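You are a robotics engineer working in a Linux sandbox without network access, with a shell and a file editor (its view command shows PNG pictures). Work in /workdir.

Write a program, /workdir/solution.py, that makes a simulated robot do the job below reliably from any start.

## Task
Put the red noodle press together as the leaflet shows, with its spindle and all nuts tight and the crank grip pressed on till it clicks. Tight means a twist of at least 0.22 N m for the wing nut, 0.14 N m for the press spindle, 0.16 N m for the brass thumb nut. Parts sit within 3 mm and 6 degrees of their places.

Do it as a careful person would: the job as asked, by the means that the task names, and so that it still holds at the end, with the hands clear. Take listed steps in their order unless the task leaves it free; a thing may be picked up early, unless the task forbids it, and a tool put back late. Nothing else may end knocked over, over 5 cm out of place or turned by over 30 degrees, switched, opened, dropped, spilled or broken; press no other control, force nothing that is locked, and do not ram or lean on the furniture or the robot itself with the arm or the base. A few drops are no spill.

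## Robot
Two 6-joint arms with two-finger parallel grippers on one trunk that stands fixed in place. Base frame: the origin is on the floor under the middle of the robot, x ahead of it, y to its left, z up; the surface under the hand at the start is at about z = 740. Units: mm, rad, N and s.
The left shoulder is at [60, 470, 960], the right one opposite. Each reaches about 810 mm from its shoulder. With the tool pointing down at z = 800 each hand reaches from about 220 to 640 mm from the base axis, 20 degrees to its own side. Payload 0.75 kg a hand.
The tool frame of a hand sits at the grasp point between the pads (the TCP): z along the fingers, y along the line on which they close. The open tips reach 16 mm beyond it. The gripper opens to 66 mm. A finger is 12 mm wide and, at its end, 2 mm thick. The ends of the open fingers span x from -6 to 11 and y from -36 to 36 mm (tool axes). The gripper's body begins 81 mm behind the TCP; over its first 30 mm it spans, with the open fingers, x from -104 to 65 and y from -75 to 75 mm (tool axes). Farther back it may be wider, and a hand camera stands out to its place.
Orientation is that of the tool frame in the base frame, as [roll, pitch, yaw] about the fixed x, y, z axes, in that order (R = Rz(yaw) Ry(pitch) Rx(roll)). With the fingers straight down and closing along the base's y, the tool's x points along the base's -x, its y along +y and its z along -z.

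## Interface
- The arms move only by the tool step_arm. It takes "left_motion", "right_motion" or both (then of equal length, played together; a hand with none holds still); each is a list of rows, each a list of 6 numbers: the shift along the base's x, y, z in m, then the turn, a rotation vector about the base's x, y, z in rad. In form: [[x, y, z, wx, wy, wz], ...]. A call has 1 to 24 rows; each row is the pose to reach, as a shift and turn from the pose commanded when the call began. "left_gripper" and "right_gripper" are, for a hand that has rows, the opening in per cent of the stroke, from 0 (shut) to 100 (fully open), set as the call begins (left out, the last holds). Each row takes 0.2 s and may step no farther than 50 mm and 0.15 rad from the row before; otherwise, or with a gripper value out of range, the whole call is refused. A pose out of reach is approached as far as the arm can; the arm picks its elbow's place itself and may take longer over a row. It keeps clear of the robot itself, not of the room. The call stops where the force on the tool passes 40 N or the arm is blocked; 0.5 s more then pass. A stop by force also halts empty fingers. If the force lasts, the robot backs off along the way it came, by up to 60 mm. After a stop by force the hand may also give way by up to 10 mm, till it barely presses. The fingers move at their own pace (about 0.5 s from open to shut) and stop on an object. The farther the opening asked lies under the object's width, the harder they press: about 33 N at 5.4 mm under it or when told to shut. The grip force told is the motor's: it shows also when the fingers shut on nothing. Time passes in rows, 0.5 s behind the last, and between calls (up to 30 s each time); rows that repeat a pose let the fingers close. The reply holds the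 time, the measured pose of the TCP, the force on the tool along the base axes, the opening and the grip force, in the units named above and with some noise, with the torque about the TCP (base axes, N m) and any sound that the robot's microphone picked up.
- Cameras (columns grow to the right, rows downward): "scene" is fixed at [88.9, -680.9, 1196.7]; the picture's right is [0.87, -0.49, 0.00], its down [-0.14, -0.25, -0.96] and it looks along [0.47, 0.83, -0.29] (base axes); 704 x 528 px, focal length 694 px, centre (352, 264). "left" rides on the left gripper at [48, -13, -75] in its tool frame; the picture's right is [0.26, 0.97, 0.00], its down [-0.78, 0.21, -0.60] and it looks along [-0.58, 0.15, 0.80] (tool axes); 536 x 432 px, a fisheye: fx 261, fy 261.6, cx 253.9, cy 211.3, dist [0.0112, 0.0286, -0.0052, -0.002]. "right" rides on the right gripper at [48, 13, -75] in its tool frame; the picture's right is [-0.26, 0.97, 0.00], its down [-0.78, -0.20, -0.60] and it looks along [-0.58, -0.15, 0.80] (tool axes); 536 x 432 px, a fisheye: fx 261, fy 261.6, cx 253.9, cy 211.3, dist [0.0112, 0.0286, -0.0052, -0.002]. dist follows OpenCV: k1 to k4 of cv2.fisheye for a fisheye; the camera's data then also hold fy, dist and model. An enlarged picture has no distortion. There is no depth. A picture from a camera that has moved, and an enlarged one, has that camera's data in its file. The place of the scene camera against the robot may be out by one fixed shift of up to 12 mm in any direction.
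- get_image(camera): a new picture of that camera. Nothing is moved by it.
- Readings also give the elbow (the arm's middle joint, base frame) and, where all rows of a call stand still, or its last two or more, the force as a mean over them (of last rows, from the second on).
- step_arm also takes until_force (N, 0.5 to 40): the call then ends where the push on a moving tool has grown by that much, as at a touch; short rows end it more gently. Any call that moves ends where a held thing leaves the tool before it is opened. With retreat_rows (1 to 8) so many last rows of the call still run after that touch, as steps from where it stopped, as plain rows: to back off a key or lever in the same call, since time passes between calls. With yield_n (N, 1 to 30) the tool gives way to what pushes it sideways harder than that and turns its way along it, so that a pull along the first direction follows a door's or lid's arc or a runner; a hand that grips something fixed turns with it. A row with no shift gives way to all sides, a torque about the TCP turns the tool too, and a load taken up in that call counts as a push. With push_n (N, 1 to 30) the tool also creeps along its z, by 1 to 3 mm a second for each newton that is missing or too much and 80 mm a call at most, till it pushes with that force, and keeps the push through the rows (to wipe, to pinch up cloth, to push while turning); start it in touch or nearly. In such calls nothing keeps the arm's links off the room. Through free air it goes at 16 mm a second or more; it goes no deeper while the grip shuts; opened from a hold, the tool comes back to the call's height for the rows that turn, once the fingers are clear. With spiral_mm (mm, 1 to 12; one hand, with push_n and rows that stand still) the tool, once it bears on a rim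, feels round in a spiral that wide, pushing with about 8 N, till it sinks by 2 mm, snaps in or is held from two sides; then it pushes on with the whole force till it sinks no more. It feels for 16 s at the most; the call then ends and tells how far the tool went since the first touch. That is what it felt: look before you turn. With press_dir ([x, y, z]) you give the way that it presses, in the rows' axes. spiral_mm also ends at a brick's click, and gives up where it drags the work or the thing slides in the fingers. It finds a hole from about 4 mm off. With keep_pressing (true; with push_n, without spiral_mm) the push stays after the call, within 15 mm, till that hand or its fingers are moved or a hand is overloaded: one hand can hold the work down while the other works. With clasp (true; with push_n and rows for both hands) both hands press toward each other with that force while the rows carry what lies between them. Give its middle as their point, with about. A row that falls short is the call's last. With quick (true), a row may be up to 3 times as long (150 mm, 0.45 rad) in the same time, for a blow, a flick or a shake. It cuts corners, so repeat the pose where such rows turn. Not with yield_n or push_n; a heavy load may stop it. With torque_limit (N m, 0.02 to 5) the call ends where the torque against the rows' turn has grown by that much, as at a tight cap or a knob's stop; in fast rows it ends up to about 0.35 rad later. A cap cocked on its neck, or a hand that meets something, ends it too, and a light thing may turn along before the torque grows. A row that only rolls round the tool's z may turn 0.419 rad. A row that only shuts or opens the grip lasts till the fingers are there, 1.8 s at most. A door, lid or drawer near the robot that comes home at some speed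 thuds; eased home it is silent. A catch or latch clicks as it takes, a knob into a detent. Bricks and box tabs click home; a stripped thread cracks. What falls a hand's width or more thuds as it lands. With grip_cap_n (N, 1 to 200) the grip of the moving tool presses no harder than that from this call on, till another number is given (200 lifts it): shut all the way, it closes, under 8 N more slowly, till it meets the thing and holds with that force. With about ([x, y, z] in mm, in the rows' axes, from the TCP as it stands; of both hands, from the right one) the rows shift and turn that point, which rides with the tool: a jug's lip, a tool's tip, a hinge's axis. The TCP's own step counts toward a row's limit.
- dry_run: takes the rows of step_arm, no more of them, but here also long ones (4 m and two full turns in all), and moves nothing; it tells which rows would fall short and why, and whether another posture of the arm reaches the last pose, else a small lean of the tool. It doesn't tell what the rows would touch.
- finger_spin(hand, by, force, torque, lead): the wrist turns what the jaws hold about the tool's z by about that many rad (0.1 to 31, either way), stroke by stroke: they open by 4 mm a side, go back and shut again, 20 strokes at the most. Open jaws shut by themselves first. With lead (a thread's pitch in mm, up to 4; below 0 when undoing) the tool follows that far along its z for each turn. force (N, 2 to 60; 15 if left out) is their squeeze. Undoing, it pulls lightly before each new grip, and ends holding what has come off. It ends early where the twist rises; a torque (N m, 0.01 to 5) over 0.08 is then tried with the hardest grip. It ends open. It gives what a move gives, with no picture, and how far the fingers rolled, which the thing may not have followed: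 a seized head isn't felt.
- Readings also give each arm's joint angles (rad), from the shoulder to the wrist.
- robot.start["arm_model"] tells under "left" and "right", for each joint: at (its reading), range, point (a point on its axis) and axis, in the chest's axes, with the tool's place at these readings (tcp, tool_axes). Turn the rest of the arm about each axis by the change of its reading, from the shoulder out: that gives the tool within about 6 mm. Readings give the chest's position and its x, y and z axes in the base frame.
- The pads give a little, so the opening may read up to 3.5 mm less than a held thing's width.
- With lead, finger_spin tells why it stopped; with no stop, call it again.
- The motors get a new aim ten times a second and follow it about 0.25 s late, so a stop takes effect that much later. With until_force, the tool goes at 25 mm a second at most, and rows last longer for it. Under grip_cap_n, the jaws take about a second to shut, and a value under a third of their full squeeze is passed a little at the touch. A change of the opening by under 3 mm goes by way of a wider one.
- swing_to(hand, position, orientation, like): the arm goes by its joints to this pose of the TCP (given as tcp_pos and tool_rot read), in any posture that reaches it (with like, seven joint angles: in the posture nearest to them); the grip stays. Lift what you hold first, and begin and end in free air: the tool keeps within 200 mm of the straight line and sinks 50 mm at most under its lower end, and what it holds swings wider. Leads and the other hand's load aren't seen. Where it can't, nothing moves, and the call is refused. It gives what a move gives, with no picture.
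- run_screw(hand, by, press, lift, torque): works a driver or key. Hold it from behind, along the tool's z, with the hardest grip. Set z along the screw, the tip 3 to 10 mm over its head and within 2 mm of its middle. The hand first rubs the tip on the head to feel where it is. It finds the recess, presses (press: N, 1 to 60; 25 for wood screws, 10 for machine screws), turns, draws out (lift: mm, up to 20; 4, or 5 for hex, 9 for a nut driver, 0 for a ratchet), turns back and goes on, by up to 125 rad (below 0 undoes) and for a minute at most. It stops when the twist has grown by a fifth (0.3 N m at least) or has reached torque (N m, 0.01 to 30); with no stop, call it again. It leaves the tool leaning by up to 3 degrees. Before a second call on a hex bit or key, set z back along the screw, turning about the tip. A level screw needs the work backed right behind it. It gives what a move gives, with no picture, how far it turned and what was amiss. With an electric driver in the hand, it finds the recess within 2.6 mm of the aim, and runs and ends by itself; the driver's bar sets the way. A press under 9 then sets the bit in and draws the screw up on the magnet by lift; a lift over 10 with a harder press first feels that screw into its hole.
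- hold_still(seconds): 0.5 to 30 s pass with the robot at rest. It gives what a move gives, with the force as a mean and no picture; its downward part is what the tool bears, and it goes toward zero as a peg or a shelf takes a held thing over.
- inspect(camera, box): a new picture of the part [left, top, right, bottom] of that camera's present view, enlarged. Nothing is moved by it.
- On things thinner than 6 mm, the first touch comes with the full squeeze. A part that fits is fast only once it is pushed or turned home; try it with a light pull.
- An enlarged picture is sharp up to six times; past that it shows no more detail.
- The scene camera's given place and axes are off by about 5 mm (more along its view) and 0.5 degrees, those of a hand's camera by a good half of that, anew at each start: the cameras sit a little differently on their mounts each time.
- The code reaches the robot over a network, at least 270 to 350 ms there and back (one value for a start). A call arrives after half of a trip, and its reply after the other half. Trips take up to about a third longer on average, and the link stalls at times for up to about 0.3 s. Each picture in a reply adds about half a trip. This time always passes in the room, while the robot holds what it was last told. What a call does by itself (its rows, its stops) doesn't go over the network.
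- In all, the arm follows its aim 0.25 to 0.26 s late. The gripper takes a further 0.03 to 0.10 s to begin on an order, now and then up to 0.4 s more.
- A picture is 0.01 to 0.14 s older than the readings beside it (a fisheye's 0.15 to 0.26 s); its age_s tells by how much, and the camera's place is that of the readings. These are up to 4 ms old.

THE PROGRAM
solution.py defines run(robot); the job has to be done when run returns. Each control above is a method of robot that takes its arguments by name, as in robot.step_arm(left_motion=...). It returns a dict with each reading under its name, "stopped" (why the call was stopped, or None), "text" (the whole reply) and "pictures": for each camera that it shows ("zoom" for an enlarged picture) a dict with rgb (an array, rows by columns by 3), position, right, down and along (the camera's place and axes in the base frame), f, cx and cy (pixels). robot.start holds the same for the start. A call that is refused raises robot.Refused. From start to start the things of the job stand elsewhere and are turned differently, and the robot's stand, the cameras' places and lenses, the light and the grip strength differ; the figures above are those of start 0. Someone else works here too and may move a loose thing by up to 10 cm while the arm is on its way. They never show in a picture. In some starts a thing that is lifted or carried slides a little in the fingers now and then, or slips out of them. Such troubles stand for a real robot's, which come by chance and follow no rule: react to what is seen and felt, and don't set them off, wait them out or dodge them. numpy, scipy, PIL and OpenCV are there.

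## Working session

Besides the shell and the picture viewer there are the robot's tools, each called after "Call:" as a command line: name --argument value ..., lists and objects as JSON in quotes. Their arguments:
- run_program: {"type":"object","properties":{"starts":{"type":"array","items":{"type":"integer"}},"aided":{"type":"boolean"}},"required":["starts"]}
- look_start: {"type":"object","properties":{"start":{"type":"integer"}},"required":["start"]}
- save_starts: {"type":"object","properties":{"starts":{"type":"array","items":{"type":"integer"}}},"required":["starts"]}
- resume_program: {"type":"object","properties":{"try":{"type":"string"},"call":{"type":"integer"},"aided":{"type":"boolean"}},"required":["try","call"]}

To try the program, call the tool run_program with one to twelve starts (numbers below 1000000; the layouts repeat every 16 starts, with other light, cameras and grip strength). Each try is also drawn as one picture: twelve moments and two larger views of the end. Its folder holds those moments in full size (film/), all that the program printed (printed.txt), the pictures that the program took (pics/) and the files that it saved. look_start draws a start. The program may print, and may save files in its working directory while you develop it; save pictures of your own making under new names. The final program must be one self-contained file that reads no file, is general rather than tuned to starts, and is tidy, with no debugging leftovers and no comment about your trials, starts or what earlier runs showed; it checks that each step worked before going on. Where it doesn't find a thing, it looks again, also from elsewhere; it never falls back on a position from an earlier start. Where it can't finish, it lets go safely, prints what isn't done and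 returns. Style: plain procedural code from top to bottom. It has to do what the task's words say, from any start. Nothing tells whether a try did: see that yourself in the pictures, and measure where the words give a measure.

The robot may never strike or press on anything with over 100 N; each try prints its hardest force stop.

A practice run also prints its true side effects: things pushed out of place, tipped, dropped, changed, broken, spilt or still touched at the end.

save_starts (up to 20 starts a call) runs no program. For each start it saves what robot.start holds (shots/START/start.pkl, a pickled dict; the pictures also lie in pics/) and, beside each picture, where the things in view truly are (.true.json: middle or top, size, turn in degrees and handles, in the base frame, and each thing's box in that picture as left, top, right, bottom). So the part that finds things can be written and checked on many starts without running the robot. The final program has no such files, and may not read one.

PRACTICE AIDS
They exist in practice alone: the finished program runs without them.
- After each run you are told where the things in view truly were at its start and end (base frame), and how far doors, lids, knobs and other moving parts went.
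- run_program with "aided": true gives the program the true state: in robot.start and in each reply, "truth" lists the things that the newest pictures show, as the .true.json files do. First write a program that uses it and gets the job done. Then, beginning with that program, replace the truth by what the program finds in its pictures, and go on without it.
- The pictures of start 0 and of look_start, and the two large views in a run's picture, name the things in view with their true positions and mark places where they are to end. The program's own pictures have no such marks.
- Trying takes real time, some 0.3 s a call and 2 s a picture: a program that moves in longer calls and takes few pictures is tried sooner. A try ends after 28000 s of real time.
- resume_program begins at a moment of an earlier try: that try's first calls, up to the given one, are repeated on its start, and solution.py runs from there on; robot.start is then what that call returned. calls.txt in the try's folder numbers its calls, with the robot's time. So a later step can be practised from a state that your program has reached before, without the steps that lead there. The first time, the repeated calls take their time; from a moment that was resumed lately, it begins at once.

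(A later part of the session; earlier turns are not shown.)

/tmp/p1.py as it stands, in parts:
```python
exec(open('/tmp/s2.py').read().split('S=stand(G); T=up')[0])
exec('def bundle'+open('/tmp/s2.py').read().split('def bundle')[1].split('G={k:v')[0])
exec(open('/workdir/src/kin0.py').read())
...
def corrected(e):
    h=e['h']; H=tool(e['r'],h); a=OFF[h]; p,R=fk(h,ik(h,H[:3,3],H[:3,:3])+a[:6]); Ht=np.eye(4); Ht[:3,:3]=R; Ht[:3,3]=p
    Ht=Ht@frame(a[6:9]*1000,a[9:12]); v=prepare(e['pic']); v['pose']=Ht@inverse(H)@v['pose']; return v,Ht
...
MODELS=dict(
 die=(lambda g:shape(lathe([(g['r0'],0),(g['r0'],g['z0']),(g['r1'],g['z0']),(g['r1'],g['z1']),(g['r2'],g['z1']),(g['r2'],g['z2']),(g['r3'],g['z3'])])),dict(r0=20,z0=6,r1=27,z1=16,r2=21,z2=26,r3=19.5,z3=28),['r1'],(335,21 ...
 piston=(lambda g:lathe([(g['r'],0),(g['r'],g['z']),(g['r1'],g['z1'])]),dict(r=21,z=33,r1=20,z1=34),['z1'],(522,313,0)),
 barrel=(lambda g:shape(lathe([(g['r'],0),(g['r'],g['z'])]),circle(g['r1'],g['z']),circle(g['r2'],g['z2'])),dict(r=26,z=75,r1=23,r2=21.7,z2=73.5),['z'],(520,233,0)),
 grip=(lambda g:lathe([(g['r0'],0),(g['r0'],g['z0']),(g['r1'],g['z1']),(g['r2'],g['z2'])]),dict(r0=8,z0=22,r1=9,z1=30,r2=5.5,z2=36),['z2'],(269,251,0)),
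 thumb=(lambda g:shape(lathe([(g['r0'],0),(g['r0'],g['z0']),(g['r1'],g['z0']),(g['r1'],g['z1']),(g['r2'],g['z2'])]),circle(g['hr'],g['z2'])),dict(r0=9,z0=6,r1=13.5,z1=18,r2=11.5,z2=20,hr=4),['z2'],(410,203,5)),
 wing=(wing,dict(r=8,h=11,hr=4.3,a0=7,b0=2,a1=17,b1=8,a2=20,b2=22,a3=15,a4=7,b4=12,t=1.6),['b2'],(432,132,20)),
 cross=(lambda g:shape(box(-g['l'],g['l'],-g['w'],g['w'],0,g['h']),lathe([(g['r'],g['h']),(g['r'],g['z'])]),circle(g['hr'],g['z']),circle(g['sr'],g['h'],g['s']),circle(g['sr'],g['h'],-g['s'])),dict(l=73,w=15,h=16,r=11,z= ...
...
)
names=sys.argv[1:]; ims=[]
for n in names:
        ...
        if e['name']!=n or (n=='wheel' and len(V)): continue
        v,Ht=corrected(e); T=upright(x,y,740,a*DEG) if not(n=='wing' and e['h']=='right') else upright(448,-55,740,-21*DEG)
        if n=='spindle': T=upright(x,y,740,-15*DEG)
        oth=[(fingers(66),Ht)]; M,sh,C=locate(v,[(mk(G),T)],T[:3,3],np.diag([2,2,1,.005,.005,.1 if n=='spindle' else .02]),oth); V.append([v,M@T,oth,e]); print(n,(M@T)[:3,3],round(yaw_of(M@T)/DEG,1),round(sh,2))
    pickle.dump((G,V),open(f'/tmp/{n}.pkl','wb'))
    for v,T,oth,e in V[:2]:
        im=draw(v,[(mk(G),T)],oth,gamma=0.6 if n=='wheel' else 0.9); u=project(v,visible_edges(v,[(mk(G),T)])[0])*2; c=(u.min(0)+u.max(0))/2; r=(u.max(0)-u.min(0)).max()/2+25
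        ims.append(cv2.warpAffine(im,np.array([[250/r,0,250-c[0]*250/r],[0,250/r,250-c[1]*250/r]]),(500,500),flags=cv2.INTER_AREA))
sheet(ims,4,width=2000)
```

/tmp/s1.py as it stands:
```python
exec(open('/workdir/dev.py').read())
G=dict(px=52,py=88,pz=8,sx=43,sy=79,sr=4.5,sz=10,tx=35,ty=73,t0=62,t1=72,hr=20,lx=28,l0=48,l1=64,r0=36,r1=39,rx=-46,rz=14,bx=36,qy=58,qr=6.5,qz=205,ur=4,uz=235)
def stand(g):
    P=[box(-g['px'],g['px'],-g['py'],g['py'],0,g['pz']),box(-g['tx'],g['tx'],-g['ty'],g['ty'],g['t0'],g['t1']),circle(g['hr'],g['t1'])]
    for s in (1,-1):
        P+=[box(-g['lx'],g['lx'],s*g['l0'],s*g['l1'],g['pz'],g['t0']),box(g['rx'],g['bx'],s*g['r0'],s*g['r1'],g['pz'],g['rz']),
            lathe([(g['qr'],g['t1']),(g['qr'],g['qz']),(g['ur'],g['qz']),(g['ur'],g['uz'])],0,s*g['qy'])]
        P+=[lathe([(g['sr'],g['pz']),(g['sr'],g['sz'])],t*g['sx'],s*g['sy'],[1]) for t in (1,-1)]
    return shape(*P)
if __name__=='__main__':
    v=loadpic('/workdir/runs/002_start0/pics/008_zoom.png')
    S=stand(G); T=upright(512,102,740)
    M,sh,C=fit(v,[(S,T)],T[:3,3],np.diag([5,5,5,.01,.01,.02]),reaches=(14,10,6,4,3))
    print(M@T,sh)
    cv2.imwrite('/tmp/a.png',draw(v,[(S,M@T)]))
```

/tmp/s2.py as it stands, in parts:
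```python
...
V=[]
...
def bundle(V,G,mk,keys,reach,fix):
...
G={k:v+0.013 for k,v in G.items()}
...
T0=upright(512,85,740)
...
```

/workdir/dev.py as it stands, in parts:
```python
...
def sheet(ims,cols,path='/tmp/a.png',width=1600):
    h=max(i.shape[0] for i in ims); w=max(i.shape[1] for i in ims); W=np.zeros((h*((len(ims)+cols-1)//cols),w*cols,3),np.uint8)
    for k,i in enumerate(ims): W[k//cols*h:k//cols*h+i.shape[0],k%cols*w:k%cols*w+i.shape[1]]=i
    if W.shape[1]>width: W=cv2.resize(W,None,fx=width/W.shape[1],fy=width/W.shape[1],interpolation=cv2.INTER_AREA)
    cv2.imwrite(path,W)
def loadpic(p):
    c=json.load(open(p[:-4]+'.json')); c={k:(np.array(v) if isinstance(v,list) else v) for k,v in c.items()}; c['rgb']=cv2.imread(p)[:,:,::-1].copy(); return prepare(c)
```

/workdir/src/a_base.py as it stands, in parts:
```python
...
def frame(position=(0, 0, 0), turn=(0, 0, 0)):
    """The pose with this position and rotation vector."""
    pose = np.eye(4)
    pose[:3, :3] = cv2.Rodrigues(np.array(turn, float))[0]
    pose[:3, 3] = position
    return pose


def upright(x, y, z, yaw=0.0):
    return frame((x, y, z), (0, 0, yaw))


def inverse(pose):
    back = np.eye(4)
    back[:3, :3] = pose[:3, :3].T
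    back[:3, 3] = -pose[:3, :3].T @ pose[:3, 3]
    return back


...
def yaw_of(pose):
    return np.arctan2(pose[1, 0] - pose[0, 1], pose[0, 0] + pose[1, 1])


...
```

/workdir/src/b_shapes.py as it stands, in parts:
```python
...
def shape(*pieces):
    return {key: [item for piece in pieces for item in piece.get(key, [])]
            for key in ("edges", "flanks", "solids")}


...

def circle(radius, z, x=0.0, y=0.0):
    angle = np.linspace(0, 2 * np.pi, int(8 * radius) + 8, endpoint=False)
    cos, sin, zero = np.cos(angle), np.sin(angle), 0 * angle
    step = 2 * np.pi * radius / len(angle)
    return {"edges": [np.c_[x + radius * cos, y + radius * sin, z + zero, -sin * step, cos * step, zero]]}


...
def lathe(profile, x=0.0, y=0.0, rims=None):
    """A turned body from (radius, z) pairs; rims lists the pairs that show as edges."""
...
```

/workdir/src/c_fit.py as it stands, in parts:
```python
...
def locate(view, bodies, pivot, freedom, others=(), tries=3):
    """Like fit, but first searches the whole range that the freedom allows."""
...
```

View /tmp/a.png

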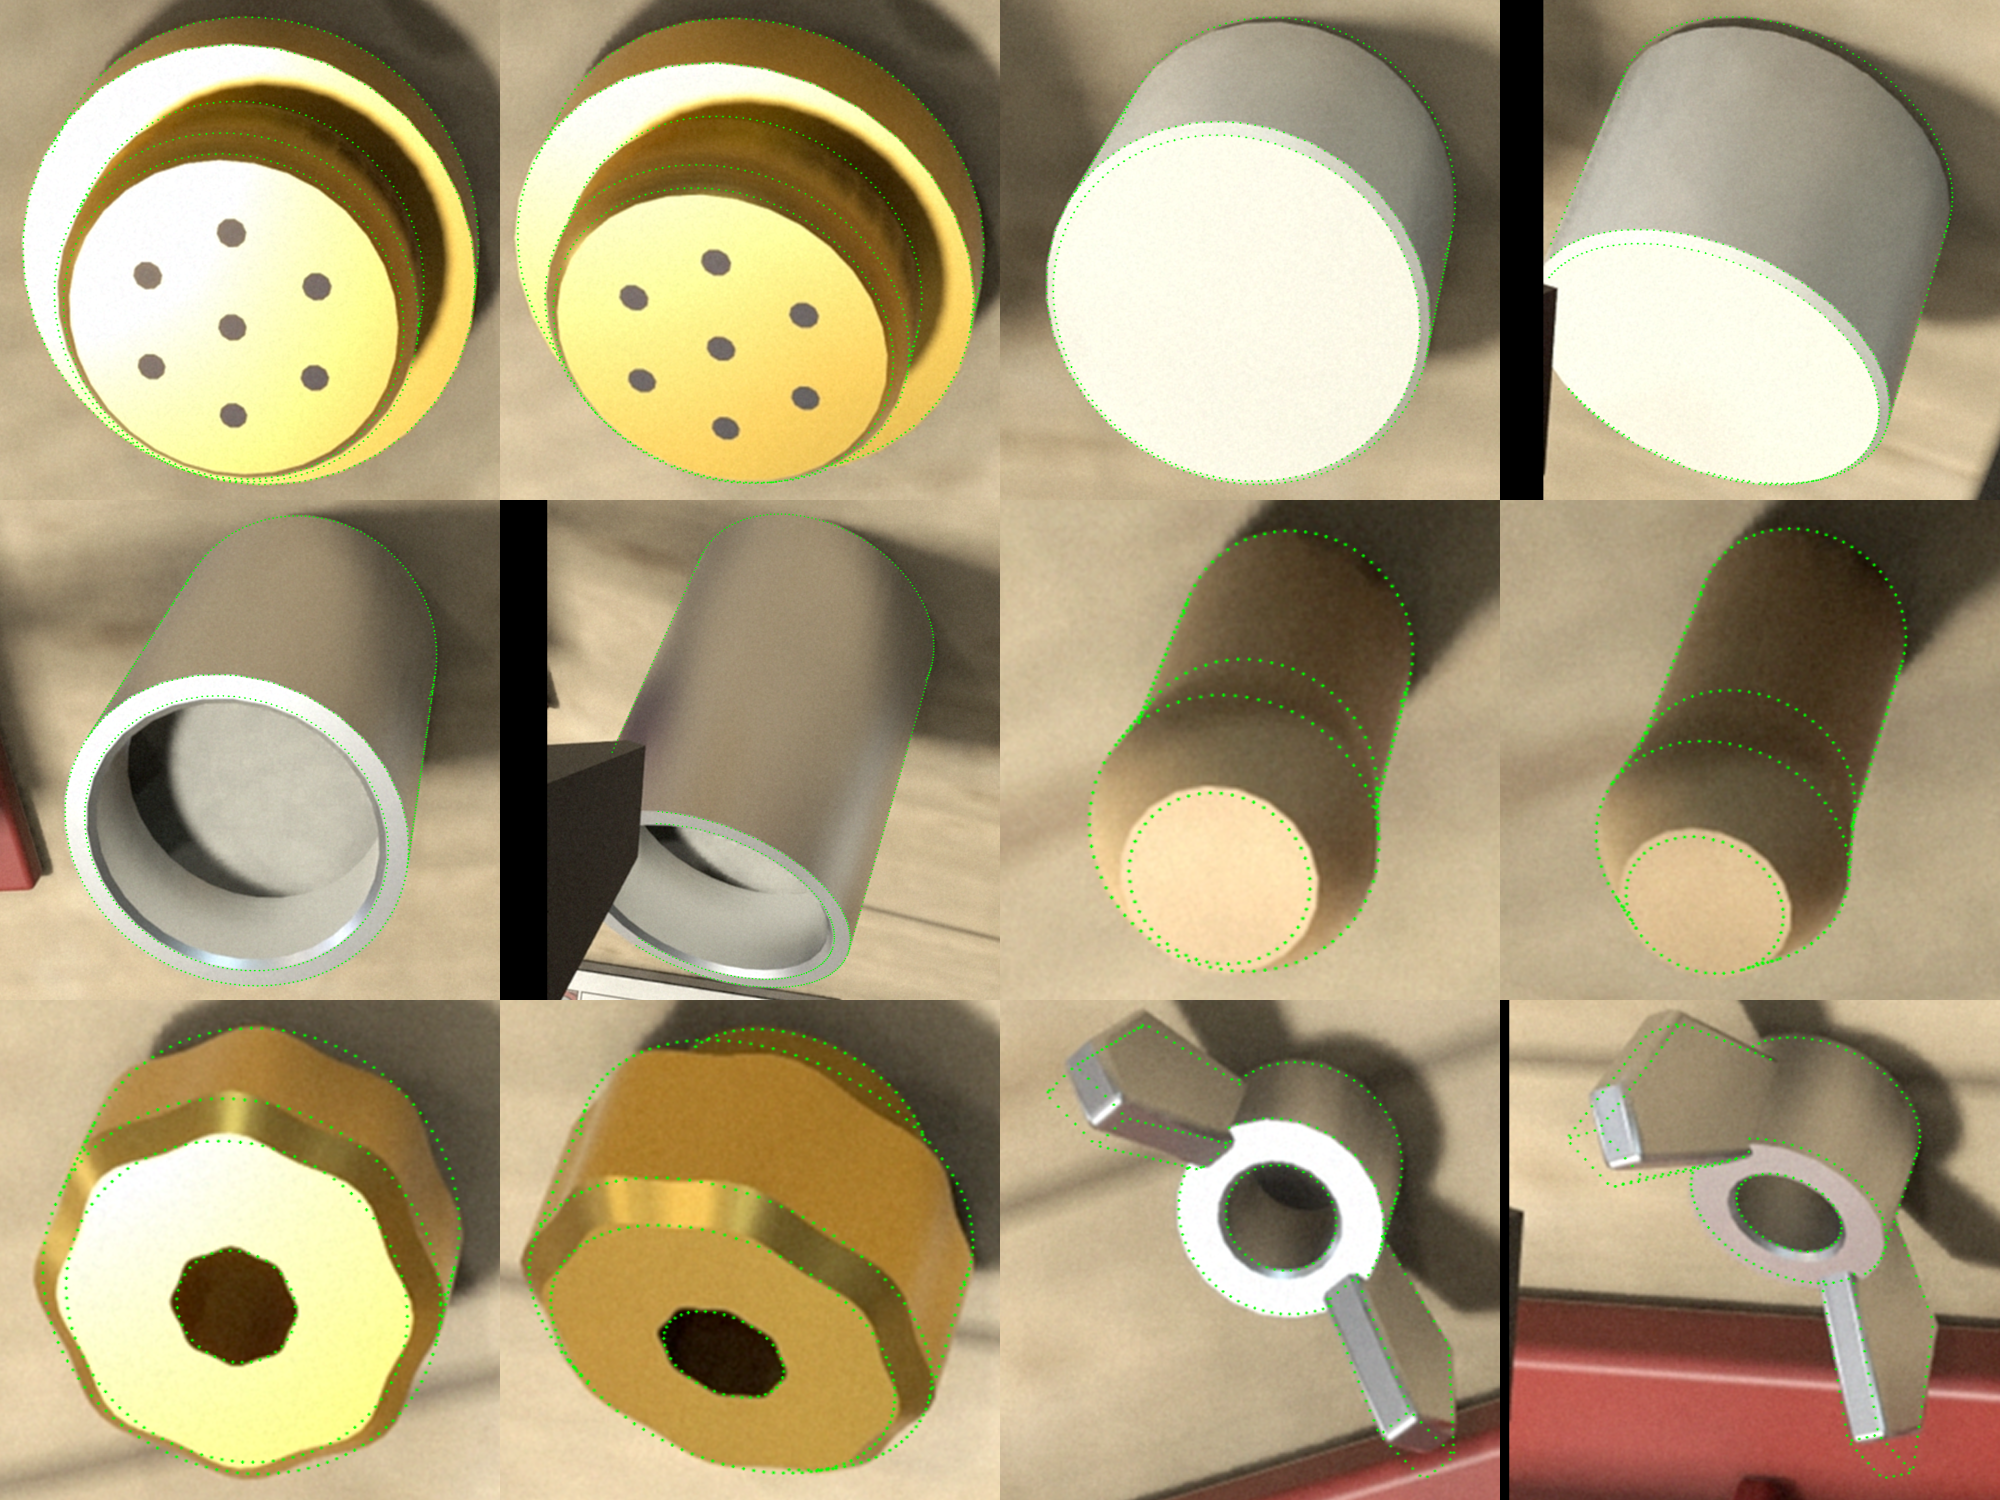

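```bash
cd /workdir; python3 - <<'E'
s=open('src/b_shapes.py').read()
s=s.replace('''def circle(radius, z, x=0.0, y=0.0):
    angle = np.linspace(0, 2 * np.pi, int(8 * radius) + 8, endpoint=False)
    cos, sin, zero = np.cos(angle), np.sin(angle), 0 * angle
    step = 2 * np.pi * radius / len(angle)
    return {"edges": [np.c_[x + radius * cos, y + radius * sin, z + zero, -sin * step, cos * step, zero]]}
''','''def circle(radius, z, x=0.0, y=0.0, lobes=0.0):
    """A level circle; with lobes its radius swells by that share eight times round."""
    angle = np.linspace(0, 2 * np.pi, int(8 * radius) + 8, endpoint=False)
    ring = radius * (1 + lobes * np.cos(8 * angle)) * np.exp(1j * angle)
    step = (np.roll(ring, -1) - np.roll(ring, 1)) / 2
    return {"edges": [np.c_[x + ring.real, y + ring.imag, z + 0 * angle, step.real, step.imag, 0 * angle]]}
''')
open('src/b_shapes.py','w').write(s)
s=open('/tmp/p1.py').read()
s=s.replace("A=Jp.T","A=Jp.T")
s=s.replace("exec('def bundle'+open('/tmp/s2.py').read().split('def bundle')[1].split('G={k:v')[0])","exec('def bundle'+open('/tmp/s2.py').read().split('def bundle')[1].split('G={k:v')[0].replace('np.diag([20,20,20,.1,.1,.1])','np.diag([2,2,2,.001,.001,.02])').replace('np.eye(6)*1e-3','np.diag([.1,.1,.1,1e7,1e7,10])').replace('+[0,0,50]',''))")
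s=s.replace("lathe([(g['r'],0),(g['r'],g['z']),(g['r1'],g['z1'])]),dict(r=21,z=33,r1=20,z1=34),['z1']","lathe([(g['r0'],0),(g['r'],g['z0']),(g['r'],g['z']),(g['r1'],g['z1'])]),dict(r0=19.5,z0=1.5,r=21,z=33,r1=20,z1=34),['z1','r0']")
s=s.replace("shape(lathe([(g['r0'],0),(g['r0'],g['z0']),(g['r1'],g['z0']),(g['r1'],g['z1']),(g['r2'],g['z2'])]),circle(g['hr'],g['z2'])),dict(r0=9,z0=6,r1=13.5,z1=18,r2=11.5,z2=20,hr=4)","shape(lathe([(g['r0'],0),(g['r0'],g['z0']),(g['r1']-.5,g['z0']),(g['r1']-.5,g['z1'])],rims=[0]),*[circle(g[a],g[b],lobes=g['lo']/10) for a,b in(('r1','z0'),('r1','z1'),('r2','z2'),('hr','z2'))]),dict(r0=9,z0=6,r1=13.5,z1=18,r2=11.7,z2=20,hr=4,lo=.3)")
s=s.replace("a1=17,b1=8,a2=20,b2=22,a3=15,a4=7,b4=12,t=1.6","a1=20,b1=12,a2=19,b2=21.5,a3=15.5,a4=7,b4=11,t=1.6").replace("['b2'],(432","['r'],(432")
s=s.replace("r0=20,z0=6,r1=27,z1=16,r2=21,z2=26,r3=19.5,z3=28","r0=20,z0=6,r1=27,z1=16,r2=21,z2=26,r3=19,z3=28")
s=s.replace("names=sys.argv[1:]","""MODELS['ring']=(lambda g:shape(lathe([(g['r'],0),(g['r'],g['h'])]),circle(g['ri'],g['h'])),dict(r=27,h=7,ri=21.5),['r'],(622,34,0))
v8=loadpic('/workdir/runs/002_start0/pics/008_zoom.png'); Gs=pickle.load(open('/tmp/stand.pkl','rb'))[0]; T0=upright(511.5,77.2,740)
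MS=locate(v8,[(stand(Gs),T0)],T0[:3,3],np.diag([10,10,10,.01,.01,.01]))[0]
SC=dict(die=['010'],piston=['010','008'],barrel=['008'],grip=['010'],thumb=['010'],wing=['010'],cross=['010'],sieve=['012'],wheel=['009'],spindle=['009'],ring=['009','008'])
names=sys.argv[1:]""")
s=s.replace("v,Ht=corrected(e); T=","v,Ht=corrected(e); v['pose']=frame((4.5,3.7,0))@v['pose']; Ht=frame((4.5,3.7,0))@Ht; T=")
s=s.replace("    pickle.dump((G,V)","""    for k in SC[n]:
        v=loadpic(f'/workdir/runs/002_start0/pics/{k}_zoom.png'); v['pose']=inverse(MS)@v['pose']; T=upright(x,y,740,a*DEG) if n!='spindle' else upright(451,-118,740)
        M,sh,C=locate(v,[(mk(G),T)],T[:3,3],np.diag([1.5,1.5,1,.005,.005,.02])); V.append([v,M@T,[],None]); print(n,(M@T)[:3,3],round(yaw_of(M@T)/DEG,1),round(sh,2))
    for reach in (12,9,7,6,5,4,4,3,3): sh=bundle(V,G,mk,list(G),reach,fix)
    print(n,round(sh,2),{k:round(float(x),1) for k,x in G.items()})
    pickle.dump((G,V)""")
s=s.replace("in V[:2]:","in (V[0],V[-1]):").replace("print(n,(M@T)[:3,3],round(yaw_of(M@T)/DEG,1),round(sh,2))","print(n,(M@T)[:3,3],round(yaw_of(M@T)/DEG,1),round(sh,2),end='|')")
s=s.replace("sheet(ims,4,width=2000)","sheet(ims,4,width=1700)")
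open('/tmp/p1.py','w').write(s)
E
python3 /tmp/p1.py die thumb wing grip | sed 's/.*|//'; cp /tmp/a.png /tmp/b.png;  python3 /tmp/p1.py  piston barrel ring | sed 's/.*|//';  python3 /tmp/p1.py  cross sieve wheel spindle
```

```text
die 0.72 {'r0': 21.0, 'z0': 3.3, 'r1': 27.0, 'z1': 13.3, 'r2': 20.8, 'z2': 22.8, 'r3': 18.8, 'z3': 25.3}
thumb 0.71 {'r0': 9.1, 'z0': 6.9, 'r1': 13.6, 'z1': 18.0, 'r2': 11.7, 'z2': 20.0, 'hr': 4.1, 'lo': -0.3}
wing 0.58 {'r': 8.0, 'h': 11.9, 'hr': 4.7, 'a0': 7.0, 'b0': 2.1, 'a1': 18.6, 'b1': 8.3, 'a2': 20.1, 'b2': 21.6, 'a3': 15.9, 'a4': 6.6, 'b4': 12.0, 't': 1.7}
grip 0.6 {'r0': 7.9, 'z0': 22.1, 'r1': 9.0, 'z1': 29.7, 'r2': 6.0, 'z2': 36.0}
piston 0.53 {'r0': 19.5, 'z0': 1.9, 'r': 21.1, 'z': 33.2, 'r1': 20.4, 'z1': 34.0}
barrel 0.64 {'r': 26.1, 'z': 75.0, 'r1': 22.7, 'r2': 21.7, 'z2': 73.5}
ring 0.83 {'r': 27.0, 'h': 6.7, 'ri': 21.3}
cross [341.12 311.81 740.02] 2.1 0.63|cross [340.89 311.87 739.52] 2.1 0.64|cross [341.71 313.3  739.9 ] 2.4 0.65|cross 0.73 {'l': 73.0, 'w': 15.0, 'h': 15.7, 'r': 12.0, 'z': 19.9, 'hr': 7.3, 'sr': 4.8, 's': 58.2}
sieve [351.8   14.4  738.59] -78.5 0.65|sieve [352.13  14.39 738.68] -78.6 0.62|sieve [352.94  16.05 740.07] -77.0 0.56|sieve 0.72 {'r': 35.0, 'h': 13.8, 'ri': 31.5, 'w': 6.6, 'l': 88.0, 'z0': -0.1, 'z1': 16.5}
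wheel [558.75 -95.42 741.95] 12.1 0.43|wheel [559.09 -95.1  740.58] 11.8 0.41|wheel 0.56 {'r': 45.0, 'h': 10.2, 'ri': 38.0, 'hr': 13.0, 'hz': 21.6, 's': 5.4, 'pr': 3.2, 'pz': 30.0, 'px': 40.5, 'sw': 3.7, 'sz': 7.6}
spindle [ 448.94 -116.79  738.55] 0.0 0.41|spindle [ 445.75 -122.23  738.95] -5.1 0.27|spindle [ 450.7  -119.74  737.12] -0.0 0.43|spindle 0.42 {'r': 5.8, 'z0': 89.0, 'cr': 14.1, 'z1': 105.8, 's': 4.8, 'z2': 123.3, 'ur': 4.1, 'z3': 138.0, 'b': 29.9, 'bz': 48.8}
```

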